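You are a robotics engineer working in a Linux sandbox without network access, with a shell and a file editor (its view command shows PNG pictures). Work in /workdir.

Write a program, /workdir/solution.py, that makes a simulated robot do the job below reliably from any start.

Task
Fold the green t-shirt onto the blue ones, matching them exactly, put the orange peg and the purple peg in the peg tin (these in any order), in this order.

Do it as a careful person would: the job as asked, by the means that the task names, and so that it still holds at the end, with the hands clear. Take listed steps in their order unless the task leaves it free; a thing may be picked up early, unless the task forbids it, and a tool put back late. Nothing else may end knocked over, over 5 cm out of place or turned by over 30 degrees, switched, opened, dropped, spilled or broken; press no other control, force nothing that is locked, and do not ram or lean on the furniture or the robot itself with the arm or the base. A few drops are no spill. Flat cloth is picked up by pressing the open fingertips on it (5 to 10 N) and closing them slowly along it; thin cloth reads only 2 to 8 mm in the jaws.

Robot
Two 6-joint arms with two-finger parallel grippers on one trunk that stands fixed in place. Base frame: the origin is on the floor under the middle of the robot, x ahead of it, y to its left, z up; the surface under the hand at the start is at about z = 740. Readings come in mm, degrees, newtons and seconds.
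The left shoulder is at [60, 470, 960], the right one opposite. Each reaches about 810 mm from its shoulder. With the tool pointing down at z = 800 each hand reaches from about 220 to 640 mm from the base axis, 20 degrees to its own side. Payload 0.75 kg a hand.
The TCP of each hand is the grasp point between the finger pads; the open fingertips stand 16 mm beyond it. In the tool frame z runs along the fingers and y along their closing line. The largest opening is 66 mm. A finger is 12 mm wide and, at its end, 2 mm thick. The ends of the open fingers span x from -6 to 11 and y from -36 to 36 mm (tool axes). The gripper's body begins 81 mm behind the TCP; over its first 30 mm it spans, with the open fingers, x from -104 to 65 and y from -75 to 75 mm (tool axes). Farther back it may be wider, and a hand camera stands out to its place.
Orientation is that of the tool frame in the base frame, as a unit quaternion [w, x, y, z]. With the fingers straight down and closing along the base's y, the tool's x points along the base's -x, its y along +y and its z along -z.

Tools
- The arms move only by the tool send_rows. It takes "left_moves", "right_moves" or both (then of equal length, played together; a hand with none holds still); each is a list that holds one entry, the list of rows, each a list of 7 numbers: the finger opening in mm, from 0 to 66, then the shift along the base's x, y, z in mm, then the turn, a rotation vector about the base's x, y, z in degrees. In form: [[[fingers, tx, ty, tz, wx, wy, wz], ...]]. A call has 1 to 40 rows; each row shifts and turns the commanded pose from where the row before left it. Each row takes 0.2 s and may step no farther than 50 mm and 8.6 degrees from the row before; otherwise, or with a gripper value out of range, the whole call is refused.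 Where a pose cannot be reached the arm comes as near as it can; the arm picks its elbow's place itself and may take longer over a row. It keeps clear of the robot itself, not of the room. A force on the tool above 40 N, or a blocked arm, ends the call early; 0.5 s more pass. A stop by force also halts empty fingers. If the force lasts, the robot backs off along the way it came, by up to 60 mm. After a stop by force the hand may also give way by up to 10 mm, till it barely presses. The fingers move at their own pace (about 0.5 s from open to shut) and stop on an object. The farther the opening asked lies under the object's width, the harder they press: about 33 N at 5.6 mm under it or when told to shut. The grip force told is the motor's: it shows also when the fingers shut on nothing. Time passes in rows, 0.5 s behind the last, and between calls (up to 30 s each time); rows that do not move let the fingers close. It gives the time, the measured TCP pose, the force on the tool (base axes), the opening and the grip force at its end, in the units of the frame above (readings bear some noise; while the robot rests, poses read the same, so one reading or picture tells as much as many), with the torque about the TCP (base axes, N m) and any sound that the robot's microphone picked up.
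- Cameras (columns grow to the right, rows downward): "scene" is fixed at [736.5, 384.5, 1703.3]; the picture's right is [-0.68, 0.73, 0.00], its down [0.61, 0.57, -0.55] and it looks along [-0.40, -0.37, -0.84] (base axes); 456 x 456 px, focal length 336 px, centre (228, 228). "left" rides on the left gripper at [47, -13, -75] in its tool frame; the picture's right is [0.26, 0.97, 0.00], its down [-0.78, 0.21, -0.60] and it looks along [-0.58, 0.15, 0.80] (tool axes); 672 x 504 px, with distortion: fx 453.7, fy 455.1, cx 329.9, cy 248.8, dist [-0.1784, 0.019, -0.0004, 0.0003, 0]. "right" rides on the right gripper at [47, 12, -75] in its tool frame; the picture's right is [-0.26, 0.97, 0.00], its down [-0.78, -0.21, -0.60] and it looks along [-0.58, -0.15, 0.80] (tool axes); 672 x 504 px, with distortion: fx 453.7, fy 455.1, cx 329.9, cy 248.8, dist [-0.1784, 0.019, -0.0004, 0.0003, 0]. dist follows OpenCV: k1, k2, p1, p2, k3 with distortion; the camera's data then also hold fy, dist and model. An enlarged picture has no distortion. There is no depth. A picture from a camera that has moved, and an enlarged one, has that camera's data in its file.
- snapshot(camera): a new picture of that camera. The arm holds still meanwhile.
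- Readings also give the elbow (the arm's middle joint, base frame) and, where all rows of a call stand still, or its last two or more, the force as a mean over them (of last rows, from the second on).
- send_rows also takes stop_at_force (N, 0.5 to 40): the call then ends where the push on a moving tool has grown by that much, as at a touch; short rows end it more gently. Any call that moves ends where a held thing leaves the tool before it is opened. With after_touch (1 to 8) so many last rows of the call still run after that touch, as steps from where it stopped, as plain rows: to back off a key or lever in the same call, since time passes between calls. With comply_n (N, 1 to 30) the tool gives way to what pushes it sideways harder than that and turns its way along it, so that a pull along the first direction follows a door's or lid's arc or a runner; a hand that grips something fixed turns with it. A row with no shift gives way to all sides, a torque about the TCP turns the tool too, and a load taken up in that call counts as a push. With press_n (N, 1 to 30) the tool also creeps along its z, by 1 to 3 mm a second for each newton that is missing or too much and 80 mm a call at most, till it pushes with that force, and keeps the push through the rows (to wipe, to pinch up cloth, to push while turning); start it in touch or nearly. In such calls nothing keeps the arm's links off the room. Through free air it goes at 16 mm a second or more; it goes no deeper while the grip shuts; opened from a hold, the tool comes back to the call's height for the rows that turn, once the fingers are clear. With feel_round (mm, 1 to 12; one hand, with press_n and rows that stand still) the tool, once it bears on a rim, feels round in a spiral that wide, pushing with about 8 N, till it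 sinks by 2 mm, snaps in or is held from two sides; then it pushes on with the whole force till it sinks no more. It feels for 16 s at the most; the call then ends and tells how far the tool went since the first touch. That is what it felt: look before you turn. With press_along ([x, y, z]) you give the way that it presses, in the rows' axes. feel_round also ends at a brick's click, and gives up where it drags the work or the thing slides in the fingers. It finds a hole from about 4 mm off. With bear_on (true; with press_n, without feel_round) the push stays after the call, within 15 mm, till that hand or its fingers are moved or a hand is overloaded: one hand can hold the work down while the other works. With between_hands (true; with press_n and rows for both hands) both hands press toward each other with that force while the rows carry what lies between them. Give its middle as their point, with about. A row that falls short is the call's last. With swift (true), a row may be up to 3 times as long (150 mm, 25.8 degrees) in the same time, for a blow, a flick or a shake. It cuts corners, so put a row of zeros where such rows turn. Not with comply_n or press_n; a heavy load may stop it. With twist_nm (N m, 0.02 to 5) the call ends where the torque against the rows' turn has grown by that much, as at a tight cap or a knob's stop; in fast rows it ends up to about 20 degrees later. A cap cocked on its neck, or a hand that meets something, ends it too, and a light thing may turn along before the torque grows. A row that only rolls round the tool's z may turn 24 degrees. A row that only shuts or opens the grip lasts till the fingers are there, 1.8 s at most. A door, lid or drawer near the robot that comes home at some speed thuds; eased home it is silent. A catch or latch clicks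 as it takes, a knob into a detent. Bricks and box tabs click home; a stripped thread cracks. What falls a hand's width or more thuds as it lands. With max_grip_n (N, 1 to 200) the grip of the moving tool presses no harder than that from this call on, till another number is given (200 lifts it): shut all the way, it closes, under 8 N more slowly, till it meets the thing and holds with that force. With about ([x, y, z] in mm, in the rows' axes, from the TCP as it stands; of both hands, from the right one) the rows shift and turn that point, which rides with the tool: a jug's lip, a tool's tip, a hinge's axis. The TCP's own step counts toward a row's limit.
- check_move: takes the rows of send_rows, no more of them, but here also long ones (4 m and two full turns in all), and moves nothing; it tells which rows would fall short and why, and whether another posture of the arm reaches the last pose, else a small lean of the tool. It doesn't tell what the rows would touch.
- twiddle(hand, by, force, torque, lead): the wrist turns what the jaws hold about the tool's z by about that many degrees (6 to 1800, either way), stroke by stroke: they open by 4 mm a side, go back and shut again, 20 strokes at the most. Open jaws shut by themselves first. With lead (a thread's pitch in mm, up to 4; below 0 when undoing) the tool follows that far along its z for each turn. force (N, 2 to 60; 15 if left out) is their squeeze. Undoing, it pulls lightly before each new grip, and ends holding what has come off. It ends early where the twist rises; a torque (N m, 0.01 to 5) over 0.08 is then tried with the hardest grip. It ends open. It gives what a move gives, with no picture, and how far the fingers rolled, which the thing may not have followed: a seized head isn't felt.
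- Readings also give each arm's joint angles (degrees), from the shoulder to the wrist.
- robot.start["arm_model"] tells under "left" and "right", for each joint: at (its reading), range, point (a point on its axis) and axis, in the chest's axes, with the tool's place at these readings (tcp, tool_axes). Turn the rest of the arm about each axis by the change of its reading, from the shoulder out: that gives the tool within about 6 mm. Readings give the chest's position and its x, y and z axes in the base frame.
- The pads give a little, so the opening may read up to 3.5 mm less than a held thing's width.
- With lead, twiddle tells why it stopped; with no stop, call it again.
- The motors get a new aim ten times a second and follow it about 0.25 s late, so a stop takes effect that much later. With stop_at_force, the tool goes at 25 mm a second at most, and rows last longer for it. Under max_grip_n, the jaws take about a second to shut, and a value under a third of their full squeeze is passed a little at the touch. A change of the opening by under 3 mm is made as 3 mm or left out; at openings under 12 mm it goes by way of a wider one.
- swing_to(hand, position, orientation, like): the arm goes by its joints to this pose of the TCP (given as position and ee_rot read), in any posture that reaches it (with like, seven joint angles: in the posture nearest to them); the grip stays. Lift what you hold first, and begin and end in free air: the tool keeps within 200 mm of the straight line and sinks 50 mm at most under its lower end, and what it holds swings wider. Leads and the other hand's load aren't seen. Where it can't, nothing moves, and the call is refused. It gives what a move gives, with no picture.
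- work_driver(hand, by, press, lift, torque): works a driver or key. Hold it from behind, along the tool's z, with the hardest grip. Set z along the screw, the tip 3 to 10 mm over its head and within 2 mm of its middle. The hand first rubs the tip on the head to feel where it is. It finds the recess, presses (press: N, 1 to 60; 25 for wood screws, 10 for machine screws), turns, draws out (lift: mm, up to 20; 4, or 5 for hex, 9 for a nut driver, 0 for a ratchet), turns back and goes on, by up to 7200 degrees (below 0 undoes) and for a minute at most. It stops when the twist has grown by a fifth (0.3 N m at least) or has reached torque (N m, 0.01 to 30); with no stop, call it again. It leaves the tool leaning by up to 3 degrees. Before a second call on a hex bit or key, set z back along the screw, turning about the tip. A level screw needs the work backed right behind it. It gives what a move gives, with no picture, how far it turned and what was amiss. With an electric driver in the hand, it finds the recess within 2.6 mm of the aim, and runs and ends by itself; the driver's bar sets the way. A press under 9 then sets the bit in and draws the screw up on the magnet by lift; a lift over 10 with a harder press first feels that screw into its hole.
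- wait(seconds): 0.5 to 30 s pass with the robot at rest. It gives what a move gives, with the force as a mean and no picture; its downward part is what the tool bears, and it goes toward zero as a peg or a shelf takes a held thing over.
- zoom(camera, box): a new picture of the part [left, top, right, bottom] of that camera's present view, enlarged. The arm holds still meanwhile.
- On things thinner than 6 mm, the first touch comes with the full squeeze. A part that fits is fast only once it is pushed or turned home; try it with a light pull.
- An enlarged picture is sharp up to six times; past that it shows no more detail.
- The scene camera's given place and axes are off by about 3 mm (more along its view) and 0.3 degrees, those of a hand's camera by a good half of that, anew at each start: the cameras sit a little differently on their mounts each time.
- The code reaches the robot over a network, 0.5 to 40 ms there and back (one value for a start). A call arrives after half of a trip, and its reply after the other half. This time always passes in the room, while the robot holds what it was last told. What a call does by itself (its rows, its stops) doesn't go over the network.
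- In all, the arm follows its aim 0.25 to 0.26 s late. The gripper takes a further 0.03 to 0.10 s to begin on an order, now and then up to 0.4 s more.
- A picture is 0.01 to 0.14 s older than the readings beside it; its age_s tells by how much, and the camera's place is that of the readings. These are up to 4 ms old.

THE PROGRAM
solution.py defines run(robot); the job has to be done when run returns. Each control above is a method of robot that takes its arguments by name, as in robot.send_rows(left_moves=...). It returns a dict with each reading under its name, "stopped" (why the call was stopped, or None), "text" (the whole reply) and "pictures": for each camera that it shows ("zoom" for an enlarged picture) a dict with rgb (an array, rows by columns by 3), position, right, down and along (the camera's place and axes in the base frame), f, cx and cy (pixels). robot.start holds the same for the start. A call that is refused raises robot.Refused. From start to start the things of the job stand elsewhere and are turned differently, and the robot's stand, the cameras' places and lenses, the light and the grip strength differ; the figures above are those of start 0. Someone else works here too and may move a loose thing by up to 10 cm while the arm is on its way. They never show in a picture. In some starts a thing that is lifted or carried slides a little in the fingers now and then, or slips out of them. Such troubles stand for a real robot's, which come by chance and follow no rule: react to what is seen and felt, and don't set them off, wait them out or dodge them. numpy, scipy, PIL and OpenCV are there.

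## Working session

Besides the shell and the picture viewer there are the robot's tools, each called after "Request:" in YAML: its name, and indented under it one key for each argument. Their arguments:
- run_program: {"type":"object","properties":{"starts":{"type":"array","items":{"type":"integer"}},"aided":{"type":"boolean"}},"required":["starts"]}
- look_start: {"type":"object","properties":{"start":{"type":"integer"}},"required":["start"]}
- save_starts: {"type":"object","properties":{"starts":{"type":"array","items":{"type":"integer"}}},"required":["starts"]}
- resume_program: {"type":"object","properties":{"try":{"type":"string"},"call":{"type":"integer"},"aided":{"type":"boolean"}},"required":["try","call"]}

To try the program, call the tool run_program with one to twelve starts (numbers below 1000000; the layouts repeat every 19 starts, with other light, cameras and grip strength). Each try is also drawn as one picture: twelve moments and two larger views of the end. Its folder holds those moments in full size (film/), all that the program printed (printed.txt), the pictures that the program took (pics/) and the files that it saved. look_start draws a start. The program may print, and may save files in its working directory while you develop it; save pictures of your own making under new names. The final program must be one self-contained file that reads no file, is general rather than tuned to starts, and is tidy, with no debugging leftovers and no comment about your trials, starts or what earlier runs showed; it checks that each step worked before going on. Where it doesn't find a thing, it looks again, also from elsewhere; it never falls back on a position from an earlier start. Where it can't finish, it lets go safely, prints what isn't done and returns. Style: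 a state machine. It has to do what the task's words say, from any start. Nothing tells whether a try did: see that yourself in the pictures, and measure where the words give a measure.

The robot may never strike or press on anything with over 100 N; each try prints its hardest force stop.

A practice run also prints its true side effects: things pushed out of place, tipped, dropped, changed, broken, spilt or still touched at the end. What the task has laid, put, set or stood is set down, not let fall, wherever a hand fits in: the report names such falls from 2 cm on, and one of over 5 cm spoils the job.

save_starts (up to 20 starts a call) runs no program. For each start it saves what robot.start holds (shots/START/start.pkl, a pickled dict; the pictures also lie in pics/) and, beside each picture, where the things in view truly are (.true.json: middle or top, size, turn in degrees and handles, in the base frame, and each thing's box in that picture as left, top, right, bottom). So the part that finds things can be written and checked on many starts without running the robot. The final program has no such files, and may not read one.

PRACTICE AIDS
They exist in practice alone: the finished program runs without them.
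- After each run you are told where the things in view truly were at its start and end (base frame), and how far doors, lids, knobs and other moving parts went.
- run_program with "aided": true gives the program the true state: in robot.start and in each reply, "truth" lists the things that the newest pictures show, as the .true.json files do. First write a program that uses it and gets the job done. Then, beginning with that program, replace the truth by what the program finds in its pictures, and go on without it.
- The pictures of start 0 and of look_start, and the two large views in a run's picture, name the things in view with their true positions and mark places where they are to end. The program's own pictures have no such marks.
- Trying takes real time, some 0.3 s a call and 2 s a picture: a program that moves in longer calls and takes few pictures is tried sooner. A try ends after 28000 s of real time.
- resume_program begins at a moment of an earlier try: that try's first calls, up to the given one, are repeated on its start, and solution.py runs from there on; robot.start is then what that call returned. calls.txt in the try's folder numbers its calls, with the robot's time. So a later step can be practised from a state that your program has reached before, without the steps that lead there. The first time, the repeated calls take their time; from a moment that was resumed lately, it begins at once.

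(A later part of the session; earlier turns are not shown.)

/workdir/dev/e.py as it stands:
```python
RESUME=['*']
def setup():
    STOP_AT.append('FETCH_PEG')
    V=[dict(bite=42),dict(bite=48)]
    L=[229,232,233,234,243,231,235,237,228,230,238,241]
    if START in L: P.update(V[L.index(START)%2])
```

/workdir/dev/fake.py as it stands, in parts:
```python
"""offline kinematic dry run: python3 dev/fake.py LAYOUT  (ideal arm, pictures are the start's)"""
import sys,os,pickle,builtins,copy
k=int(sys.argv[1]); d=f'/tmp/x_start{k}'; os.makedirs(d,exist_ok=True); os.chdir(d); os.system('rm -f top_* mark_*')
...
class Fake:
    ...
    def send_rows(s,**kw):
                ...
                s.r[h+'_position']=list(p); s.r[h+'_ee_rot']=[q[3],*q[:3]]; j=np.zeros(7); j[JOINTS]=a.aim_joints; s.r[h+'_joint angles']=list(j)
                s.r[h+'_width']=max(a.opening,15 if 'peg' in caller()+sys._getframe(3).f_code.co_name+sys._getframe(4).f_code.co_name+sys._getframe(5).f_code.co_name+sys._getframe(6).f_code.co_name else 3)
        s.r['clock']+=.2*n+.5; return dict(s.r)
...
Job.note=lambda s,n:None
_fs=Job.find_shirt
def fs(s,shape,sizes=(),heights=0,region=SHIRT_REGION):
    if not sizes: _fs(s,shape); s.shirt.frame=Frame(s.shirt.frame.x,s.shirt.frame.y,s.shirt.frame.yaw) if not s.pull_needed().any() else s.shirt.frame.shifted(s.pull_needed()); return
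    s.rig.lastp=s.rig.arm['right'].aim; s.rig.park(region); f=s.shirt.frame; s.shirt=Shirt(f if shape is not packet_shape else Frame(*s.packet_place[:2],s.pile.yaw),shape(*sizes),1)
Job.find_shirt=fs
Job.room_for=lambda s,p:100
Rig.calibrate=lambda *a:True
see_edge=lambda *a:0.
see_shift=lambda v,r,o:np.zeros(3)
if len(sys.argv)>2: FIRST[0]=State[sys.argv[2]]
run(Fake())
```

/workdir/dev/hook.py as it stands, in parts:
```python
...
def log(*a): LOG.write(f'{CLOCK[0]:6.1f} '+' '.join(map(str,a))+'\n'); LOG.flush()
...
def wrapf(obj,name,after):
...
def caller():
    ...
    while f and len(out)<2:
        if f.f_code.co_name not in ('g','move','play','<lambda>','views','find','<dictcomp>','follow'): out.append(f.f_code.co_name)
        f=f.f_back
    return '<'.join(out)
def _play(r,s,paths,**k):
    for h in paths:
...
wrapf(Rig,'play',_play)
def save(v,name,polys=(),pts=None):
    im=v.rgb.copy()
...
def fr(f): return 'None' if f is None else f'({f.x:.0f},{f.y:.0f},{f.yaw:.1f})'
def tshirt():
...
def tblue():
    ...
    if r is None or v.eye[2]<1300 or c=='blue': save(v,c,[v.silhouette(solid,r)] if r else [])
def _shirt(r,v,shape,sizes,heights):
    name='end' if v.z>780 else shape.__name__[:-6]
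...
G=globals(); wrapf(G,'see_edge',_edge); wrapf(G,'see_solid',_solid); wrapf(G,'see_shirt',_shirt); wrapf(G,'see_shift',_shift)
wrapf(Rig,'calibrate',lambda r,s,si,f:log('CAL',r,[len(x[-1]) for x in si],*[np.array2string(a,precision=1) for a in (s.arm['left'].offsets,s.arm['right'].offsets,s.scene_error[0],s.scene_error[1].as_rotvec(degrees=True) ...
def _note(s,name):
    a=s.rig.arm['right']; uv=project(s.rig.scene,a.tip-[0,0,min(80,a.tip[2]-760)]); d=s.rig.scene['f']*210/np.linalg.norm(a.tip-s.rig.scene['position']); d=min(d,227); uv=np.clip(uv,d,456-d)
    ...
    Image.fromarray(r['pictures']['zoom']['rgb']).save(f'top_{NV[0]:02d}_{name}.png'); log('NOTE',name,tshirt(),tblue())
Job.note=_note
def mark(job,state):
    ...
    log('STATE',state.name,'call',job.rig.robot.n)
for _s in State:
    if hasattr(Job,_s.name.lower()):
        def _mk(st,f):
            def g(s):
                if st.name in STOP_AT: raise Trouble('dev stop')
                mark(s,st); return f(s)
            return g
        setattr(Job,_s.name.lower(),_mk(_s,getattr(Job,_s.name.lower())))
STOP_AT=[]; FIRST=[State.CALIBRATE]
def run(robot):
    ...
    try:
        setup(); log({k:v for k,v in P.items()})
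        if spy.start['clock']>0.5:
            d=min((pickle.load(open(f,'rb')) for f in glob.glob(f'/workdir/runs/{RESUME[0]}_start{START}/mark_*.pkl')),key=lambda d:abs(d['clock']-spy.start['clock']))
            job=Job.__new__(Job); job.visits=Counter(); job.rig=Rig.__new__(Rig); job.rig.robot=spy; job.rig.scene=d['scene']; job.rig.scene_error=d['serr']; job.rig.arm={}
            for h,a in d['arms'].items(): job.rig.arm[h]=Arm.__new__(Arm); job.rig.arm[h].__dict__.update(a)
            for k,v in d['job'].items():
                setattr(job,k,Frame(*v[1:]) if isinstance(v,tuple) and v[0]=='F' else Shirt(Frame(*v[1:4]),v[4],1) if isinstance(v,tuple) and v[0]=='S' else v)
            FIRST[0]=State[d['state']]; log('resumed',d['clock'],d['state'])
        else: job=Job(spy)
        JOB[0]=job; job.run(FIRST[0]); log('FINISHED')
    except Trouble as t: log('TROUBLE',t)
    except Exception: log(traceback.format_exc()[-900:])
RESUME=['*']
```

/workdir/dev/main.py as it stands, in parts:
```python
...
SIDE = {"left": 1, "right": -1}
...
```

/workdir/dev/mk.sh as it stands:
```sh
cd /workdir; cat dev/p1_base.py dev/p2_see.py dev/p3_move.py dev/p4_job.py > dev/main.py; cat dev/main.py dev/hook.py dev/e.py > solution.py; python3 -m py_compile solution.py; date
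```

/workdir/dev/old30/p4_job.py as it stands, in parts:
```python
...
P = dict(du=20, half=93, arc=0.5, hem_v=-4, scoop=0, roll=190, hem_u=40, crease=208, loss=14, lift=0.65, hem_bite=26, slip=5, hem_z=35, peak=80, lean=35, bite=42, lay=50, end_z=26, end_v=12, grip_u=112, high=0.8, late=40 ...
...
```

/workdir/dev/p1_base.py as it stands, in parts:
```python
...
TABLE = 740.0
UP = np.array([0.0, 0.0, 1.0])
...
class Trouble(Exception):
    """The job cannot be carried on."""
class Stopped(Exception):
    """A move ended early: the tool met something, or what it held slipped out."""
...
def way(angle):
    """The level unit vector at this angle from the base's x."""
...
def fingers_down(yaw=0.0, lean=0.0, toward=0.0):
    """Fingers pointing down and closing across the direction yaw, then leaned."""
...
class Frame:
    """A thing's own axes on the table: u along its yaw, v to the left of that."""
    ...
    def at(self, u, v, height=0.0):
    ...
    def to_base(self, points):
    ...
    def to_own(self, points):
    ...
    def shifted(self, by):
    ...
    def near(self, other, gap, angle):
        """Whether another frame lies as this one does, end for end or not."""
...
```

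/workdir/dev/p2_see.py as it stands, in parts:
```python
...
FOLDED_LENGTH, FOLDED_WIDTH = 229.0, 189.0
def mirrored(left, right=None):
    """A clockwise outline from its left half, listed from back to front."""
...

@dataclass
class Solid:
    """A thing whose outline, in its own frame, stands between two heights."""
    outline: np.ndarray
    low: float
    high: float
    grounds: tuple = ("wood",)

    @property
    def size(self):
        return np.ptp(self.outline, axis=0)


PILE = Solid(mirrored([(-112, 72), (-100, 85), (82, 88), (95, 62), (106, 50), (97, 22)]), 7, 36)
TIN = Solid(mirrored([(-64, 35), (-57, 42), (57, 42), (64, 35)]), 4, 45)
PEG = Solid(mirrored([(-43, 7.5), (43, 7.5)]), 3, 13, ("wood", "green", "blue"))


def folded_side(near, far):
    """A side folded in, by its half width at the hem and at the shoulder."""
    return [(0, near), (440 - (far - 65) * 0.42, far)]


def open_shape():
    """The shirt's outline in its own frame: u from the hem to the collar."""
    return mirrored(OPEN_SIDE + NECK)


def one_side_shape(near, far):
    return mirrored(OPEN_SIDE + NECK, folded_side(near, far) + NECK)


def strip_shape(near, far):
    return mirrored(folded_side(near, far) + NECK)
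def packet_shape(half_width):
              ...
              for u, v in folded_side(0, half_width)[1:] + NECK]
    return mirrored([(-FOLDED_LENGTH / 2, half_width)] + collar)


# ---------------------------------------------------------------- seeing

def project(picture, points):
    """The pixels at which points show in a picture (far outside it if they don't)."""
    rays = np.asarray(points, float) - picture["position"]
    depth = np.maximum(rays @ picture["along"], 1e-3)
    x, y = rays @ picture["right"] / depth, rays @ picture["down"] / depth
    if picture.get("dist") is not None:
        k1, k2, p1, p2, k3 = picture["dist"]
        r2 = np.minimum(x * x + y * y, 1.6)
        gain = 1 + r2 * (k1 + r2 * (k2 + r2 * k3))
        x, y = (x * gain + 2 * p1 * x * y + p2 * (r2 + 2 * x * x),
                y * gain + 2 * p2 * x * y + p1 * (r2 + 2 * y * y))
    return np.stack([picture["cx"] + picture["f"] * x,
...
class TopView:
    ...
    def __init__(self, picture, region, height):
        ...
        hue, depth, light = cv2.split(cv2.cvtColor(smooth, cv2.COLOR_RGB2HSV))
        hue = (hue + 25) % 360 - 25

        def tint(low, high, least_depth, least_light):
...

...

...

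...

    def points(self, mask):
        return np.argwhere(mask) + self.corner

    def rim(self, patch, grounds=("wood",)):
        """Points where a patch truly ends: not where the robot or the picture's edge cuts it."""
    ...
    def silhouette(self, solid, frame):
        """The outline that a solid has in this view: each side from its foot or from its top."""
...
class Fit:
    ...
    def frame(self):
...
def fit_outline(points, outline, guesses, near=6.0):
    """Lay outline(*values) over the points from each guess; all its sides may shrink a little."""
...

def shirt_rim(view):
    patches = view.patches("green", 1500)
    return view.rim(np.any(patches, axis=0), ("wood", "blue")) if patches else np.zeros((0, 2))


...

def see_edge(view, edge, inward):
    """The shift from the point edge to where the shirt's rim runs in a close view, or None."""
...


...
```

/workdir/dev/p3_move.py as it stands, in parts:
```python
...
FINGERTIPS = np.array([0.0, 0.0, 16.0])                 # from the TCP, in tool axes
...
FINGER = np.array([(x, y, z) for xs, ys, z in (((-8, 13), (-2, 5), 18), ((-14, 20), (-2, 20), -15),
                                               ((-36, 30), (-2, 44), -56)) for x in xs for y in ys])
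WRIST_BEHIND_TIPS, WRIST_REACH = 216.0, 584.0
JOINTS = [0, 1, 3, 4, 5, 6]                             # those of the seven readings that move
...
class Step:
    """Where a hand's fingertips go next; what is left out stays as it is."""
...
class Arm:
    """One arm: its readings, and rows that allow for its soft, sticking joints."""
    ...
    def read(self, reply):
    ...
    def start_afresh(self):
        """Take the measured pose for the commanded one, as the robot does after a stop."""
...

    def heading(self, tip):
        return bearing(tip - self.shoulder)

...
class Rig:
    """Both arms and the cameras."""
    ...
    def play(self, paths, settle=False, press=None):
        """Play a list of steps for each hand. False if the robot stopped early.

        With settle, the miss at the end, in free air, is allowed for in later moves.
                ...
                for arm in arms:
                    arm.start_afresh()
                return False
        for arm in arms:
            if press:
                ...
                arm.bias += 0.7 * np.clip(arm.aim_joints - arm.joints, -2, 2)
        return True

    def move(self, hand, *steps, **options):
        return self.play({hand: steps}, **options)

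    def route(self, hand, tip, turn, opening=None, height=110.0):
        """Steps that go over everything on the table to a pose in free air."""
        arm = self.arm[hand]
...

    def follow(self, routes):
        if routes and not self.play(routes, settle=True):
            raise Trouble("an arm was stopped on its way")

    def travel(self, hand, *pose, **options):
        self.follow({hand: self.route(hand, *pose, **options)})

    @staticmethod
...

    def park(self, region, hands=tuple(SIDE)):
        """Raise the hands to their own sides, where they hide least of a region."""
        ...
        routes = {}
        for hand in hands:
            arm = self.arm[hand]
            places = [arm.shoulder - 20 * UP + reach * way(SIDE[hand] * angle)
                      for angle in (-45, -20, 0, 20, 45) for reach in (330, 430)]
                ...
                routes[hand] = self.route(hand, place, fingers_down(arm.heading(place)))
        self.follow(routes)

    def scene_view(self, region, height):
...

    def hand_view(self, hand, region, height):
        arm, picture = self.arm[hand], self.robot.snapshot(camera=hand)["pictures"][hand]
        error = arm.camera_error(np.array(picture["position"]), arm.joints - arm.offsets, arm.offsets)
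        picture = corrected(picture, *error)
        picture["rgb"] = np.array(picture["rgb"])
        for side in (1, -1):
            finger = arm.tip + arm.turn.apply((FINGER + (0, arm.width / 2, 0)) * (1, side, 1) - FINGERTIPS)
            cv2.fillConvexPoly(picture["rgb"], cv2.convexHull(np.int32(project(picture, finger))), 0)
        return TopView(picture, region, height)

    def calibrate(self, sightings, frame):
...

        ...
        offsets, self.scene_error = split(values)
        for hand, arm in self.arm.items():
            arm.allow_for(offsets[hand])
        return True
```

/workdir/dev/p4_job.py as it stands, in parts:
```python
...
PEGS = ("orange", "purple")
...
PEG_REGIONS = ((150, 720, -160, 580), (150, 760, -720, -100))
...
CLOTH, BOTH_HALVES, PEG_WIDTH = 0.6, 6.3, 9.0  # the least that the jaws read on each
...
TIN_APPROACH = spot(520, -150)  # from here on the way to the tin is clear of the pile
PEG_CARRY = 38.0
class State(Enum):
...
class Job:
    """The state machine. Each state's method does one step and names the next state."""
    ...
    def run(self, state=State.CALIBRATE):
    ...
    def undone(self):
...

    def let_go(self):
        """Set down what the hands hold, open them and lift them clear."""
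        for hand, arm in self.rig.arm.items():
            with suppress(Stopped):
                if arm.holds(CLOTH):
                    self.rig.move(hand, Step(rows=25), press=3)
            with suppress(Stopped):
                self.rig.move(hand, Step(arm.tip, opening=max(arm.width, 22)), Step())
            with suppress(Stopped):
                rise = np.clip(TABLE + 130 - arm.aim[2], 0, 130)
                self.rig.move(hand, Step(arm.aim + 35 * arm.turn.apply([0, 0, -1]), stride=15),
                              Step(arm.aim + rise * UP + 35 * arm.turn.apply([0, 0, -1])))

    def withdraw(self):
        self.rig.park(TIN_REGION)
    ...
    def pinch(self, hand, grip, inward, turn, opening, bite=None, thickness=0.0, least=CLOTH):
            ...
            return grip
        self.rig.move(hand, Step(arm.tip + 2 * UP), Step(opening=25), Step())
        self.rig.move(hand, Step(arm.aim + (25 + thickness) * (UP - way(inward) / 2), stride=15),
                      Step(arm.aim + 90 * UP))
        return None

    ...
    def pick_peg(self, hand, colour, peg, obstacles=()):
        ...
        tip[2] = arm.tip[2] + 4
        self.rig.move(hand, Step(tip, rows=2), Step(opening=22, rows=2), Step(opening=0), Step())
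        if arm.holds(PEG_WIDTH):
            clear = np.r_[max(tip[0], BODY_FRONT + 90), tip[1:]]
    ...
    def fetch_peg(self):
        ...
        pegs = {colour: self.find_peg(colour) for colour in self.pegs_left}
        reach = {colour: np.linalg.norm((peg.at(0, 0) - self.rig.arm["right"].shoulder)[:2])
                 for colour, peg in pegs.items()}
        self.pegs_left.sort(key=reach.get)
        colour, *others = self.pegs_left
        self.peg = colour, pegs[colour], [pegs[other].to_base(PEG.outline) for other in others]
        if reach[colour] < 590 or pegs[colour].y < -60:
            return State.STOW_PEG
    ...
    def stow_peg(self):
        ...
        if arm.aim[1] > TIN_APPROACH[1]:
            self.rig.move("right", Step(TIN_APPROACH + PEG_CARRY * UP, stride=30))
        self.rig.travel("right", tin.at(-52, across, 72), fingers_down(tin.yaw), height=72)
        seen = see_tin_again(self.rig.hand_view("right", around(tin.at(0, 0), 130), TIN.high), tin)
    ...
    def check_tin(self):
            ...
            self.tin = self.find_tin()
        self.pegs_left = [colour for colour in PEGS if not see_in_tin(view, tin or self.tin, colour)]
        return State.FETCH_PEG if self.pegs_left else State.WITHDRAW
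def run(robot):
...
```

```bash
cd /workdir; grep -H -B1 "SEE shift None\|SEE edge None" runs/02[4-9]_*/log.txt runs/030_*/log.txt | grep -v "^--" | grep hover | cut -c6-110
python3 - <<'E'
def sub(f,a,b,n=1):
    s=open(f).read(); assert s.count(a)>=1,(f,a); open(f,'w').write(s.replace(a,b,n))
f='dev/p2_see.py'
sub(f,'''    return mirrored([(-FOLDED_LENGTH / 2, half_width)] + collar)
''','''    return mirrored([(-FOLDED_LENGTH / 2, half_width)] + collar)


@dataclass
class Stage:
    """A stage of the folding: the outline, how many half widths it takes, its edges' heights."""
    shape: callable
    widths: int
    heights: tuple


OPEN = Stage(open_shape, 0, (2, 4))
ONE_SIDE = Stage(one_side_shape, 2, (3, 7))
STRIP = Stage(strip_shape, 2, (5, 13))
PACKET = Stage(packet_shape, 1, (6, 19))
''')
sub(f,'''        hue = (hue + 25) % 360 - 25
''','''        self.hue = hue = (hue + 25) % 360 - 25
''')
sub(f,'''    def points(self, mask):
''','''    def all_patches(self, colour, least_area):
        return np.any([np.zeros(self.hue.shape, bool), *self.patches(colour, least_area)], axis=0)

    def points(self, mask):
''')
sub(f,'''def shirt_rim(view):
    patches = view.patches("green", 1500)
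    return view.rim(np.any(patches, axis=0), ("wood", "blue")) if patches else np.zeros((0, 2))
''','''def see_tin_again(view, tin):
    """The tin's frame from the part of it that shows past the fingers, or None if it has gone."""
    fit = fit_outline(view.rim(view.all_patches("red", 120)),
                      lambda *v: view.silhouette(TIN, Frame(*v)), [(tin.x, tin.y, tin.yaw)], near=4.0)
    return fit.frame if fit.share > 0.7 and fit.hold > 12 and fit.frame.near(tin, 25, 12) else None


def see_in_tin(view, tin, colour):
    """Whether a peg shows through the tin's mouth, in a view drawn at the height of its rim."""
    peg, red = view.colour[colour], view.colour["red"]
    if colour == "orange" and red.any():
        peg = peg & (view.hue > np.median(view.hue[red]) + 7)
    points = view.points(cv2.morphologyEx(np.uint8(peg), cv2.MORPH_OPEN, np.ones((3, 3))) > 0)
    return (np.abs(tin.to_own(points)) < TIN.size / 2 - 4).all(1).sum() > 120


def see_overhang(view, pile):
    """How far the green reaches past each of the pile's four edges, or None if it isn't on it."""
    patches = view.patches("green", 1500)
    points = pile.to_own(view.points(patches[0])) if patches else np.zeros((0, 2))
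    half = np.array([FOLDED_LENGTH, FOLDED_WIDTH]) / 2
    if (np.abs(points) < half).all(1).sum() < half.prod():
        return None
    return np.r_[-half - points.min(0), points.max(0) - half]


def shirt_rim(view):
    return view.rim(view.all_patches("green", 1500), ("wood", "blue"))
''')
s=open(f).read(); a=s.index('@dataclass\nclass Shirt'); b=s.index('def see_edge')
s=s[:a]+'''@dataclass
class Shirt:
    """The shirt as it lies: its stage, frame and half widths, and how much of its rim fits those."""
    stage: Stage
    frame: Frame
    widths: np.ndarray
    share: float

    def outline(self):
        return self.frame.to_base(self.stage.shape(*self.widths))

    def half_width(self, u):
        return float(np.interp(u, *self.stage.shape(*self.widths)[:2].T))


def see_shirt(view, stage):
    """The shirt, taken to be at this stage, or None if too little of it shows."""
    def outline(x, y, yaw, *widths):
        return view.silhouette(Solid(stage.shape(*widths), *stage.heights), Frame(x, y, yaw))

    points = shirt_rim(view)
    if len(points) < 180:
        return None
    widths = [FOLDED_WIDTH / 2] * stage.widths
    usual = stage.shape(*widths)
    centre = (usual.min(0) + usual.max(0)) / 2
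    middle = (points.min(0) + points.max(0)) / 2
    guesses = [(*(middle - Frame(0, 0, yaw).to_base(centre)), yaw, *widths) for yaw in (-15, 0, 15)]
    fit = fit_outline(points, outline, guesses, near=8.0)
    return Shirt(stage, fit.frame, fit.values[3:], fit.share) if fit.hold > 40 else None


'''+s[b:]
open(f,'w').write(s)
f='dev/p3_move.py'
sub(f,'''WRIST_BEHIND_TIPS,''','''HELD_PEG = np.array([(x, y, z) for x in (-65, 65) for y in (-12, 12) for z in (-2, 22)])
WRIST_BEHIND_TIPS,''')
sub(f,'''    def heading(self, tip):''','''    def holds(self, thinnest, thickest=30.0):
        return self.opening == 0 and thinnest < self.width < thickest

    def heading(self, tip):''')
sub(f,'''        """Play a list of steps for each hand. False if the robot stopped early.
''','''        """Play a list of steps for each hand.
''')
sub(f,'''                    arm.start_afresh()
                return False
''','''                    arm.start_afresh()
                raise Stopped(reply["stopped"])
''')
sub(f,'''-2, 2)
        return True

    def move(self, hand, *steps, **options):
        return self.play({hand: steps}, **options)
''','''-2, 2)

    def move(self, hand, *steps, **options):
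        self.play({hand: steps}, **options)
''')
sub(f,'''    def follow(self, routes):
        if routes and not self.play(routes, settle=True):
            raise Trouble("an arm was stopped on its way")

    def travel(self, hand, *pose, **options):
        self.follow({hand: self.route(hand, *pose, **options)})
''','''    def travel(self, hand, *pose, **options):
        self.play({hand: self.route(hand, *pose, **options)}, settle=True)
''')
sub(f,'''    def park(self, region, hands=tuple(SIDE)):''','''    def park(self, region):''')
sub(f,'''        for hand in hands:
            arm = self.arm[hand]
            places''','''        for hand, arm in self.arm.items():
            places''')
sub(f,'''        self.follow(routes)
''','''        if routes:
            self.play(routes, settle=True)
''')
sub(f,'''    def hand_view(self, hand, region, height):
''','''    def hand_view(self, hand, region, height):
        """The view from a hand's camera, with the fingers and what they hold blacked out."""
''')
sub(f,'''        for side in (1, -1):
            finger = arm.tip + arm.turn.apply((FINGER + (0, arm.width / 2, 0)) * (1, side, 1) - FINGERTIPS)
            cv2.fillConvexPoly(picture["rgb"], cv2.convexHull(np.int32(project(picture, finger))), 0)
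''','''        fingers = [(FINGER + (0, arm.width / 2, 0)) * (1, side, 1) for side in (1, -1)]
        for part in fingers + [HELD_PEG] * (arm.opening == 0):
            pixels = project(picture, arm.tip + arm.turn.apply(part - FINGERTIPS))
            cv2.fillConvexPoly(picture["rgb"], cv2.convexHull(np.int32(pixels)), 0)
''')
E
tail -22 dev/p2_see.py
```

```text
025_start118/log.txt- 119.1   hover<pinch r tip=[ 375. -173.  816.] e=[-1.  1. -3.] Fz=1 w=66.0 
025_start119/log.txt- 152.0   hover<pinch r tip=[ 321. -234.  817.] e=[-1. -0. -2.] Fz=2 w=66.0 
026_start133/log.txt-  36.0   hover<pinch r tip=[ 548. -258.  777.] e=[-1. -2. -3.] Fz=1 w=43.9 
026_start142/log.txt-  34.9   hover<pinch r tip=[ 555. -257.  771.] e=[-5. -5. -9.] Fz=1 w=44.2 
026_start152/log.txt-  37.8   hover<pinch r tip=[ 550. -256.  777.] e=[ 1. -4. -3.] Fz=1 w=43.8 
026_start152/log.txt-  63.5   hover<pinch l tip=[552. 251. 777.] e=[ 1.  2. -3.] Fz=1 w=43.6 
026_start152/log.txt- 189.2   hover<pinch r tip=[ 331. -108.  818.] e=[-1.  2. -1.] Fz=2 w=66.0 
    widths = [FOLDED_WIDTH / 2] * stage.widths
    usual = stage.shape(*widths)
    centre = (usual.min(0) + usual.max(0)) / 2
    middle = (points.min(0) + points.max(0)) / 2
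    guesses = [(*(middle - Frame(0, 0, yaw).to_base(centre)), yaw, *widths) for yaw in (-15, 0, 15)]
    fit = fit_outline(points, outline, guesses, near=8.0)
    return Shirt(stage, fit.frame, fit.values[3:], fit.share) if fit.hold > 40 else None


def see_edge(view, edge, inward):
    """The shift from the point edge to where the shirt's rim runs in a close view, or None."""
    depth, along = Frame(*edge[:2], inward).to_own(shirt_rim(view)).T
    near = (np.abs(along) < 40) & (np.abs(depth) < 45)
    return np.median(depth[near]) * way(inward) if near.sum() > 15 else None


def see_shift(view, outline):
    """The shift from the outline to where the shirt's rim runs in a close view, or None."""
    fit = fit_outline(shirt_rim(view), lambda x, y: outline + (x, y), [(0.0, 0.0)])
    return np.r_[fit.values, 0] if fit.share > 0.5 and np.linalg.norm(fit.values) < 40 else None
```

```bash
cd /workdir; python3 - <<'E'
def sub(f,a,b,n=1):
    s=open(f).read(); assert s.count(a)>=1,(f,a); open(f,'w').write(s.replace(a,b,n))
f='dev/p4_job.py'
s=open(f).read(); a=s.index('    def let_go(self):'); b=s.index('    def withdraw')
s=s[:a]+'''    def let_go(self):
        """Set down what the hands hold, open them and draw them clear."""
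        for hand, arm in self.rig.arm.items():
            if arm.holds(CLOTH):
                with suppress(Stopped):
                    self.rig.move(hand, Step(rows=25), press=3)
            if arm.tip[2] < TABLE + 150:
                back = arm.tip + arm.turn.apply([0, 0, -35])
                with suppress(Stopped):
                    self.rig.move(hand, Step(arm.tip, opening=np.clip(arm.width, 24, 66)), Step())
                with suppress(Stopped):
                    self.rig.move(hand, Step(back, stride=15), Step(back + 80 * UP))

'''+s[b:]
open(f,'w').write(s)
sub(f,'''        self.rig.move(hand, Step(arm.tip + 2 * UP), Step(opening=25), Step())
        self.rig.move(hand, Step(arm.aim + (25 + thickness) * (UP - way(inward) / 2), stride=15),
                      Step(arm.aim + 90 * UP))
''','''        outside = arm.tip - (bite or 0) * way(inward)
        self.rig.move(hand, Step(arm.tip + 2 * UP), Step(opening=25), Step(),
                      Step(outside + 20 * UP, stride=15), Step(outside + 90 * UP))
''')
sub(f,'''        self.pegs_left = [colour for colour in PEGS if not see_in_tin(view, tin or self.tin, colour)]''',
'''        self.pegs_left = [c for c in self.pegs_left if not see_in_tin(view, tin or self.tin, c)]''')
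sub(f,'''        self.rig.move(hand, Step(tip, rows=2), Step(opening=22, rows=2), Step(opening=0), Step())
''','''        slant = abs(arm.turn.apply([0, 1, 0])[2])
        self.rig.move(hand, Step(tip, rows=2), Step(tip - 12 * slant * UP, opening=22, rows=2),
                      Step(opening=0), Step())
''')
sub(f,'''        reach = {colour: np.linalg.norm((peg.at(0, 0) - self.rig.arm["right"].shoulder)[:2])
                 for colour, peg in pegs.items()}
''','''        reach = {colour: np.linalg.norm((peg.at(0, 0) - self.rig.arm["right"].shoulder)[:2])
                 for colour, peg in pegs.items()}
''')
sub(f,'pegs[colour].y < -60','pegs[colour].y < 0')
f='dev/hook.py'
s=open(f).read()
a=s.index('def _play('); b=s.index('def save(')
s=s[:a]+'''_play0=Rig.play
def _play(s,paths,**k):
    why=''
    try: _play0(s,paths,**k)
    except Stopped as e: why='STOP '+str(e)[:150]; raise
    finally:
        for h in paths:
            a=s.arm[h]; log(f"  {caller()} {h[0]} tip={a.tip} e={a.tip-a.aim} Fz={a.push:.0f} w={a.width}{' press' if k.get('press') else ''}",why)
Rig.play=_play
'''+s[b:]
s=s.replace("('g','move','play',","('g','move','play','_play',")
a=s.index('def _shirt('); b=s.index("wrapf(Rig,'calibrate'")
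s=s[:a]+'''def _shirt(r,v,stage):
    name=stage.shape.__name__[:-6]
    if r is None: log('SEE',name,None); save(v,name); return
    log('SEE',name,fr(r.frame),r.widths,f'share {r.share:.2f}',tshirt()); save(v,name,[r.outline()])
def _over(r,v,p):
    log('SEE end overhang(near,right,far,left)',r,'' if r is None else 'size %s'%(r[:2]+r[2:]+(229,189)),tshirt(),tblue(),TRUTH.get('green t-shirt',{}).get('corners',''))
    save(v,'end',[p.to_base(np.array([(114.5,94.5),(114.5,-94.5),(-114.5,-94.5),(-114.5,94.5)]))])
def _again(r,v,t):
    o=TRUTH.get('peg tin',{}); log('SEE tin again',fr(r),'prior',fr(t),'| true',o.get('centre'),o.get('yaw')); save(v,'tin',[v.silhouette(TIN,r or t)],v.rim(v.all_patches('red',120)))
def _shift(r,v,outline): log('SEE shift',r); save(v,'shift',[outline+(r[:2] if r is not None else 0)],shirt_rim(v))
def _edge(r,v,edge,inward): log('SEE edge',r); save(v,'shift',[Frame(*(edge+(0 if r is None else r))[:2],inward).to_base([(0,-40),(0,40)])],shirt_rim(v))
G=globals(); wrapf(G,'see_edge',_edge); wrapf(G,'see_solid',_solid); wrapf(G,'see_shirt',_shirt); wrapf(G,'see_shift',_shift); wrapf(G,'see_overhang',_over); wrapf(G,'see_tin_again',_again)
wrapf(G,'see_in_tin',lambda r,v,t,c:log('IN TIN',c,r,TRUTH.get(c+' peg',{}).get('centre')))
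'''+s[b:]
a=s.index('def _note('); b=s.index('for _s in State')
s=s[:a]+'''STAGES=[OPEN,ONE_SIDE,STRIP,PACKET]
def enc(v):
    if isinstance(v,Frame): return dict(F=(v.x,v.y,v.yaw))
    if isinstance(v,Stage): return dict(G=[x is v for x in STAGES].index(True))
    if isinstance(v,Shirt): return dict(S=enc([v.stage,v.frame,v.widths,v.share]))
    return type(v)(enc(x) for x in v) if isinstance(v,(list,tuple)) else v
def dec(v):
    if isinstance(v,dict): return Frame(*v['F']) if 'F' in v else STAGES[v['G']] if 'G' in v else Shirt(*dec(v['S']))
    return type(v)(dec(x) for x in v) if isinstance(v,(list,tuple)) else v
def mark(job,state):
    d=dict(clock=CLOCK[0],state=state.name,scene=job.rig.scene,serr=job.rig.scene_error,arms={h:dict(a.__dict__) for h,a in job.rig.arm.items()},
           job={k:enc(v) for k,v in job.__dict__.items() if k!='rig'})
    try:
        if state.name not in('INSPECT','CLEAR_PEGS','CENTRE_SHIRT','CALIBRATE'): pickle.dump(d,open(f'mark_{job.rig.robot.n}.pkl','wb'))
    except Exception as e: log('no mark',e)
    log('STATE',state.name,'call',job.rig.robot.n)
'''+s[b:]
s=s.replace("mark(s,st); return f(s)","mark(s,st); r=f(s); return JUMP.get(st.name,r)")
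s=s.replace("STOP_AT=[];","STOP_AT=[]; JUMP={}; P={};")
s=s.replace("setup(); log({k:v for k,v in P.items()})","setup(); G.update(P); log(P)")
s=s.replace("job.visits=Counter(); ","")
a=s.index("            for k,v in d['job'].items():"); b=s.index("            FIRST[0]=State[")
s=s[:a]+"            for k,v in d['job'].items(): setattr(job,k,dec(v))\n"+s[b:]
s=s.replace("    except Trouble as t: log('TROUBLE',t)","    except Trouble as t:\n        log('TROUBLE',t,job.undone())\n        if 'dev stop' not in str(t): job.let_go()")
open(f,'w').write(s)
open('dev/e.py','w').write("def setup():\n    pass\n")
f='dev/fake.py'
s=open(f).read(); a=s.index('Job.note=')
s=s[:a]+'''_fs=Job.find_shirt
def fs(s,stage,region):
    if stage is OPEN:
        r=_fs(s,stage,region)
        if s.shirt is not None: r.frame=s.shirt.frame.shifted(s.pull_needed())
        return r
    s.rig.park(region); f=s.shirt.frame
    return Shirt(stage,f if stage is not PACKET else Frame(np.mean(region[:2]),np.mean(region[2:]),s.pile.yaw if s.pile else f.yaw),np.array([88.]*stage.widths),1)
Job.find_shirt=fs
Job.room_for=lambda s,p:100
Rig.calibrate=lambda *a:True
see_edge=lambda *a:np.zeros(3)
see_shift=lambda *a:np.zeros(3)
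see_overhang=lambda *a:np.zeros(4)
see_tin_again=lambda v,t:t
see_in_tin=lambda v,t,c:c==JOB[0].peg[0]
PG={}
_fp=Job.find_peg
def fp(s,c):
    if c not in PG: PG[c]=_fp(s,c)
    s.rig.park(PEG_REGIONS[0]); return PG[c]
Job.find_peg=fp
_sp=see_peg
see_peg=lambda v,c:PG.get(c) or _sp(v,c)
_set=Job.set_peg
def sp(s,h,place): _set(s,h,place); PG[s.peg[0]]=Frame(*place[:2],PG[s.peg[0]].yaw)
Job.set_peg=sp
_np=Arm.note_press
def np_(s):
    if s.aim[2]>TABLE+55: s.tip=s.tip-50*UP; s.push=0
    _np(s)
Arm.note_press=np_
if len(sys.argv)>2: FIRST[0]=State[sys.argv[2]]
run(Fake())
'''
s=s.replace("max(a.opening,15 if 'peg' in caller()+sys._getframe(3).f_code.co_name+sys._getframe(4).f_code.co_name+sys._getframe(5).f_code.co_name+sys._getframe(6).f_code.co_name else 3)","max(a.opening,15 if JOB[0].stacked else 7)")
open(f,'w').write(s)
E
sh dev/mk.sh; for k in 0 1 2 5 6 8 10 12 14 17; do (python3 dev/fake.py $k) & done; wait; for k in 0 1 2 5 6 8 10 12 14 17; do echo "== $k"; grep -c '!!' /tmp/x_start$k/log.txt; tail -1 /tmp/x_start$k/log.txt; done; cut -c1-150 /tmp/x_start2/log.txt | grep -v "touch_down\|park<"
```

```text
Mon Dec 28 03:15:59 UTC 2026
== 0
0

== 1
0

== 2
0

== 5
0

== 6
0

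== 8
0

== 10
0

== 12
0

== 14
0

== 17
0

   0.0 {}
   0.0 STATE CALIBRATE call 0
   2.9 SEE open (182,-17,-0.2) [] share 1.00 
   8.6   calibrate<run l tip=[489. 274. 846.] e=[-0.  0.  0.] Fz=-0 w=66.0 
   8.6   calibrate<run r tip=[ 481. -312.  846.] e=[-0. -0.  0.] Fz=1 w=66.0 
   8.6 Traceback (most recent call last):
  File "<string>", line 1390, in run
  File "<string>", line 833, in run
  File "<string>", line 1375, in g
  File "<string>", line 911, in calibrate
  File "<string>", line 715, in hand_view
TypeError: can't multiply sequence by non-int of type 'numpy.bool'
```

```bash
cd /workdir; python3 - <<'E'
f='dev/p3_move.py'; s=open(f).read()
s=s.replace('''        fingers = [(FINGER + (0, arm.width / 2, 0)) * (1, side, 1) for side in (1, -1)]
        for part in fingers + [HELD_PEG] * (arm.opening == 0):
''','''        fingers = [(FINGER + (0, arm.width / 2, 0)) * (1, side, 1) for side in (1, -1)]
        for part in fingers if arm.opening else fingers + [HELD_PEG]:
''')
open(f,'w').write(s)
E
nproc; sh dev/mk.sh; export OMP_NUM_THREADS=1; for k in 0 1 2 5 6 8 10 12 14 17; do (python3 dev/fake.py $k) & done; wait; for k in 0 1 2 5 6 8 10 12 14 17; do echo "== $k $(grep -c '!!' /tmp/x_start$k/log.txt) $(grep . /tmp/x_start$k/log.txt | tail -1)"; done; cut -c1-150 /tmp/x_start2/log.txt | grep -v "touch_down\|park<"
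```

```text
2
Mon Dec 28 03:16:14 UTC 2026
== 0 0  267.3 FINISHED
== 1 0  280.5 FINISHED
== 2 0  270.1 FINISHED
== 5 0  272.7 FINISHED
== 6 0  266.3 FINISHED
== 8 0  272.9 FINISHED
== 10 0  283.3 FINISHED
== 12 0  266.4 FINISHED
== 14 3  279.5 FINISHED
== 17 0  259.3 FINISHED
   0.0 {}
   0.0 STATE CALIBRATE call 0
   2.9 SEE open (182,-17,-0.2) [] share 1.00 
   8.6   calibrate<run l tip=[489. 274. 846.] e=[-0.  0.  0.] Fz=-0 w=66.0 
   8.6   calibrate<run r tip=[ 481. -312.  846.] e=[-0. -0.  0.] Fz=1 w=66.0 
  11.3   calibrate<run l tip=[478. 213. 886.] e=[-0. -0.  0.] Fz=-0 w=66.0 
  11.3   calibrate<run r tip=[ 474. -246.  886.] e=[-0.  0.  0.] Fz=1 w=66.0 
  14.4   calibrate<run l tip=[311. 232. 843.] e=[-0.  0.  0.] Fz=-0 w=66.0 
  14.4   calibrate<run r tip=[ 306. -269.  843.] e=[-0. -0.  0.] Fz=1 w=66.0 
  18.3   calibrate<run l tip=[449. 179. 878.] e=[0. 0. 0.] Fz=-0 w=66.0 
  18.3   calibrate<run r tip=[ 447. -211.  878.] e=[ 0. -0.  0.] Fz=1 w=66.0 
  20.6   calibrate<run l tip=[499. 278. 853.] e=[ 0.  0. -0.] Fz=-0 w=66.0 
  20.6   calibrate<run r tip=[ 492. -312.  853.] e=[ 0. -0. -0.] Fz=1 w=66.0 
  23.3 STATE INSPECT call 20
  23.3 SEE open (182,-17,-0.2) [] share 1.00 
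  23.3 STATE CLEAR_PEGS call 21
  25.2 SEE orange scene (289,397,-38.4) | true None None
  25.2 SEE purple scene (368,301,-8.0) | true None None
  26.7 SEE red scene (592,-331,-86.9) | true None None
  26.7 STATE CENTRE_SHIRT call 26
  31.0   travel<centre_shirt l tip=[475.  99. 785.] e=[-0.  0. -0.] Fz=-0 w=50.0 
  35.1   centre_shirt<run l tip=[498. 144. 747.] e=[-0.  0.  0.] Fz=-0 w=50.0 press 
  36.2   centre_shirt<run l tip=[498. 144. 800.] e=[-0.  0. -0.] Fz=-0 w=50.0 
  36.2 STATE INSPECT call 31
  39.9 SEE open (182,-17,-0.2) [] share 1.00 
  39.9 STATE CLEAR_PEGS call 33
  41.8 SEE red scene (592,-331,-86.9) | true None None
  41.8 STATE CENTRE_SHIRT call 35
  41.8 STATE FOLD_RIGHT call 35
  43.7   travel<pinch r tip=[ 521. -217.  805.] e=[-0. -0. -0.] Fz=1 w=42.0 
  44.6   pinch<fold_side r tip=[ 521. -217.  780.] e=[-0. -0. -0.] Fz=1 w=42.0 
  48.9   pinch<fold_side r tip=[ 521. -196.  747.] e=[-0. -0.  0.] Fz=1 w=7 press 
  52.2   fold_side<fold_right r tip=[542.  45. 772.] e=[-0. -0. -0.] Fz=1 w=7 
  54.1   fold_side<fold_right r tip=[514.  45. 842.] e=[-0. -0. -0.] Fz=1 w=35.0 
  54.1 STATE INSPECT call 43
  57.0 STATE FOLD_LEFT call 44
  60.5   travel<pinch l tip=[539. 271. 805.] e=[-0.  0. -0.] Fz=-0 w=42.0 
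  61.4   pinch<fold_side l tip=[539. 271. 780.] e=[-0.  0. -0.] Fz=-0 w=42.0 
  65.7   pinch<fold_side l tip=[539. 250. 747.] e=[-0. -0.  0.] Fz=-0 w=7 press 
  69.6   fold_side<fold_left l tip=[558. -11. 772.] e=[-0.  0.  0.] Fz=-0 w=7 
  71.5   fold_side<fold_left l tip=[529. -12. 842.] e=[-0.  0. -0.] Fz=-0 w=35.0 
  71.5 STATE INSPECT call 52
  75.4 STATE FOLD_HEM call 53
  77.5   travel<pinch r tip=[246. -62. 808.] e=[-0. -0. -0.] Fz=1 w=47.0 
  78.4   pinch<fold_hem r tip=[246. -62. 783.] e=[-0. -0. -0.] Fz=1 w=47.0 
  82.7   pinch<fold_hem r tip=[242. -39. 748.] e=[-0. -0.  0.] Fz=1 w=7 press 
  85.0   fold_hem<run r tip=[248. -44. 756.] e=[-0. -0. -0.] Fz=1 w=7 
  88.3   travel<pinch l tip=[247. 108. 808.] e=[-0.  0. -0.] Fz=-0 w=47.0 
  89.2   pinch<fold_hem l tip=[247. 108. 783.] e=[-0.  0. -0.] Fz=-0 w=47.0 
  93.5   pinch<fold_hem l tip=[242.  85. 748.] e=[-0.  0.  0.] Fz=-0 w=7 press 
  95.8   fold_hem<run l tip=[248.  90. 756.] e=[-0.  0. -0.] Fz=-0 w=7 
 103.1   fold_hem<run r tip=[586. -53. 775.] e=[-0. -0. -0.] Fz=1 w=7 
 103.1   fold_hem<run l tip=[586.  81. 775.] e=[-0.  0. -0.] Fz=-0 w=7 
 105.4   release_edges<fold_hem r tip=[ 592. -133.  865.] e=[-0. -0. -0.] Fz=1 w=24.0 
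 105.4   release_edges<fold_hem l tip=[593. 160. 865.] e=[-0.  0. -0.] Fz=-0 w=24.0 
 105.4 STATE INSPECT call 69
 112.7 STATE BRING_ALONGSIDE call 70
 114.6 SEE blue scene (289,-420,-0.8) | true None None
 117.9   travel<bring_alongside r tip=[538.  22. 810.] e=[-0. -0. -0.] Fz=1 w=66.0 
 126.8   bring_alongside<run r tip=[ 298. -225.  759.] e=[-0. -0.  0.] Fz=1 w=66.0 press 
 128.1   bring_alongside<run r tip=[ 298. -225.  820.] e=[-0. -0. -0.] Fz=1 w=66.0 
 128.1 STATE INSPECT call 77
 130.0 STATE BRING_ALONGSIDE call 78
 132.3 SEE blue scene (289,-420,-0.8) | true None None
 132.3 STATE STACK call 80
 134.8   travel<pinch r tip=[ 310. -143.  844.] e=[-0. -0.  0.] Fz=1 w=66.0 
 135.7   pinch<stack r tip=[ 310. -143.  819.] e=[-0. -0. -0.] Fz=1 w=66.0 
 140.2   pinch<stack r tip=[ 309. -170.  751.] e=[-0. -0.  0.] Fz=1 w=7 
 146.3   stack<run r tip=[ 297. -485.  808.] e=[-0.  0. -0.] Fz=1 w=7 
 148.6   stack<run r tip=[ 294. -546.  919.] e=[-0.  0. -0.] Fz=1 w=24.0 
 148.6 STATE CHECK_STACK call 88
 153.7   travel<overhead_view r tip=[ 296. -413. 1063.] e=[ 0. -0.  0.] Fz=1 w=66.0 
 153.7 STATE FETCH_PEG call 90
 162.3   travel<pick_peg l tip=[368. 301. 818.] e=[-0.  0. -0.] Fz=-0 w=46.0 
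 163.2   pick_peg<fetch_peg l tip=[368. 301. 793.] e=[-0.  0. -0.] Fz=-0 w=46.0 
 164.1   pick_peg<fetch_peg l tip=[368. 301. 773.] e=[-0.  0. -0.] Fz=-0 w=46.0 
 168.4   pick_peg<fetch_peg l tip=[368. 301. 754.] e=[-0.  0. -0.] Fz=-0 w=15 
 169.9   pick_peg<fetch_peg l tip=[368. 301. 792.] e=[-0.  0. -0.] Fz=-0 w=15 
 172.6   set_peg<sp l tip=[340.   0. 778.] e=[-0.  0. -0.] Fz=-0 w=15 
 176.9   release_peg<set_peg l tip=[340.   0. 837.] e=[-0.  0. -0.] Fz=-0 w=22.0 
 176.9 STATE FETCH_PEG call 103
 181.2 STATE STOW_PEG call 104
 181.2 SEE red scene (592,-331,-86.9) | true None None
 183.9   travel<pick_peg r tip=[340.  -0. 818.] e=[-0. -0. -0.] Fz=1 w=46.0 
 184.8   pick_peg<stow_peg r tip=[340.  -0. 793.] e=[-0. -0. -0.] Fz=1 w=46.0 
 185.7   pick_peg<stow_peg r tip=[340.  -0. 773.] e=[-0. -0.  0.] Fz=1 w=46.0 
 190.0   pick_peg<stow_peg r tip=[340.  -0. 754.] e=[-0. -0. -0.] Fz=1 w=15 
 191.5   pick_peg<stow_peg r tip=[340.  -0. 792.] e=[-0. -0. -0.] Fz=1 w=15 
 193.6   stow_peg<run r tip=[ 520. -150.  778.] e=[-0. -0. -0.] Fz=1 w=15 
 197.1   travel<stow_peg r tip=[ 599. -278.  812.] e=[-0. -0. -0.] Fz=1 w=15 
 198.8   stow_peg<run r tip=[ 602. -330.  800.] e=[-0. -0.  0.] Fz=1 w=15 
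 203.3   stow_peg<run r tip=[ 602. -330.  750.] e=[-0. -0.  0.] Fz=0 w=15 press 
 205.0   release_peg<stow_peg r tip=[ 602. -330.  835.] e=[-0. -0. -0.] Fz=1 w=22.0 
 205.0 STATE CHECK_TIN call 119
 206.3   travel<check_tin r tip=[ 589. -276.  890.] e=[-0. -0. -0.] Fz=1 w=66.0 
 206.3 STATE FETCH_PEG call 121
 213.7   travel<pick_peg l tip=[289. 397. 818.] e=[-0.  0. -0.] Fz=-0 w=46.0 
 214.6   pick_peg<fetch_peg l tip=[289. 397. 793.] e=[-0.  0. -0.] Fz=-0 w=46.0 
 215.5   pick_peg<fetch_peg l tip=[289. 397. 773.] e=[-0.  0. -0.] Fz=-0 w=46.0 
 219.8   pick_peg<fetch_peg l tip=[289. 397. 754.] e=[-0.  0. -0.] Fz=-0 w=15 
 221.3   pick_peg<fetch_peg l tip=[289. 397. 792.] e=[-0.  0. -0.] Fz=-0 w=15 
 224.6   set_peg<sp l tip=[340.   0. 778.] e=[-0.  0. -0.] Fz=-0 w=15 
 228.9   release_peg<set_peg l tip=[340.   0. 837.] e=[-0.  0. -0.] Fz=-0 w=22.0 
 228.9 STATE FETCH_PEG call 134
 233.2 STATE STOW_PEG call 135
 234.7 SEE red scene (592,-331,-86.9) | true None None
 239.2   travel<pick_peg r tip=[340.  -0. 818.] e=[-0. -0. -0.] Fz=1 w=46.0 
 240.1   pick_peg<stow_peg r tip=[340.  -0. 793.] e=[-0. -0. -0.] Fz=1 w=46.0 
 241.0   pick_peg<stow_peg r tip=[340.  -0. 773.] e=[-0. -0.  0.] Fz=1 w=46.0 
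 245.3   pick_peg<stow_peg r tip=[340.  -0. 754.] e=[-0. -0. -0.] Fz=1 w=15 
 246.8   pick_peg<stow_peg r tip=[340.  -0. 792.] e=[-0. -0. -0.] Fz=1 w=15 
 248.9   stow_peg<run r tip=[ 520. -150.  778.] e=[-0. -0. -0.] Fz=1 w=15 
 257.2   travel<stow_peg r tip=[ 579. -280.  812.] e=[-0. -0. -0.] Fz=1 w=15 
 258.9   stow_peg<run r tip=[ 582. -331.  800.] e=[-0. -0.  0.] Fz=1 w=15 
 263.4   stow_peg<run r tip=[ 582. -331.  750.] e=[-0. -0.  0.] Fz=0 w=15 press 
 265.1   release_peg<stow_peg r tip=[ 582. -331.  835.] e=[-0. -0. -0.] Fz=1 w=22.0 
 265.1 STATE CHECK_TIN call 151
 266.4   travel<check_tin r tip=[ 589. -276.  890.] e=[-0. -0. -0.] Fz=1 w=66.0 
 266.4 STATE WITHDRAW call 153
 270.1 FINISHED
```

```bash
cd /workdir; grep -A1 '!!' /tmp/x_start14/log.txt | cut -c1-170; python3 - <<'E'
f='dev/p4_job.py'; s=open(f).read()
a='''            self.rig.move("right", Step(TIN_APPROACH + PEG_CARRY * UP, stride=30))
'''
assert a in s
s=s.replace(a,'''            self.rig.travel("right", TIN_APPROACH + PEG_CARRY * UP, fingers_down(tin.yaw), height=PEG_CARRY)
''')
open(f,'w').write(s)
E
sh dev/mk.sh; export OMP_NUM_THREADS=1; for k in 1 8 12; do grep -m1 -A3 "STATE FOLD_RIGHT" /tmp/x_start$k/log.txt | sed -n 2p; done; (python3 dev/fake.py 2 & python3 dev/fake.py 16; wait); grep -h '!!\|FINI\|TROUB\|Error\|travel<stow' /tmp/x_start{2,16}/log.txt
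```

```text
 103.5    !! left [596.  52. 775.] [ 26.  67.  43.  54.  54. 166.] e=5 er=0 dq=8 hit=False low=778
 110.8   fold_hem<run r tip=[583. -81. 775.] e=[-0. -0. -0.] Fz=0 w=7 
--
 110.8    !! left [596.  52. 775.] [ 26.  67.  43.  54.  54. 166.] e=5 er=0 dq=0 hit=False low=778
 110.8    !! left [596.  52. 775.] [ 26.  67.  43.  54.  54. 166.] e=5 er=0 dq=0 hit=False low=778
 113.1   release_edges<fold_hem r tip=[ 582. -161.  865.] e=[-0. -0. -0.] Fz=0 w=24.0 
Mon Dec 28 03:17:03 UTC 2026
  42.6   travel<pinch r tip=[ 538. -227.  805.] e=[-0. -0. -0.] Fz=-0 w=42.0 
  46.3   travel<pinch r tip=[ 538. -227.  805.] e=[-0. -0. -0.] Fz=0 w=42.0 
  39.2   travel<pinch r tip=[ 537. -227.  805.] e=[-0. -0. -0.] Fz=0 w=42.0 
 194.8   travel<stow_peg r tip=[ 520. -150.  778.] e=[-0. -0. -0.] Fz=1 w=15 
 196.7   travel<stow_peg r tip=[ 599. -278.  812.] e=[-0. -0. -0.] Fz=1 w=15 
 254.5   travel<stow_peg r tip=[ 520. -150.  778.] e=[-0. -0. -0.] Fz=1 w=15 
 256.4   travel<stow_peg r tip=[ 579. -280.  812.] e=[-0. -0. -0.] Fz=1 w=15 
 269.3 FINISHED
 183.3   travel<stow_peg r tip=[ 520. -150.  778.] e=[-0. -0. -0.] Fz=-1 w=15 
 185.4   travel<stow_peg r tip=[ 576. -364.  812.] e=[-0. -0. -0.] Fz=-1 w=15 
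 239.0   travel<stow_peg r tip=[ 520. -150.  778.] e=[-0. -0. -0.] Fz=-1 w=15 
 241.1   travel<stow_peg r tip=[ 557. -370.  812.] e=[-0. -0. -0.] Fz=-1 w=15 
 254.0 FINISHED
```

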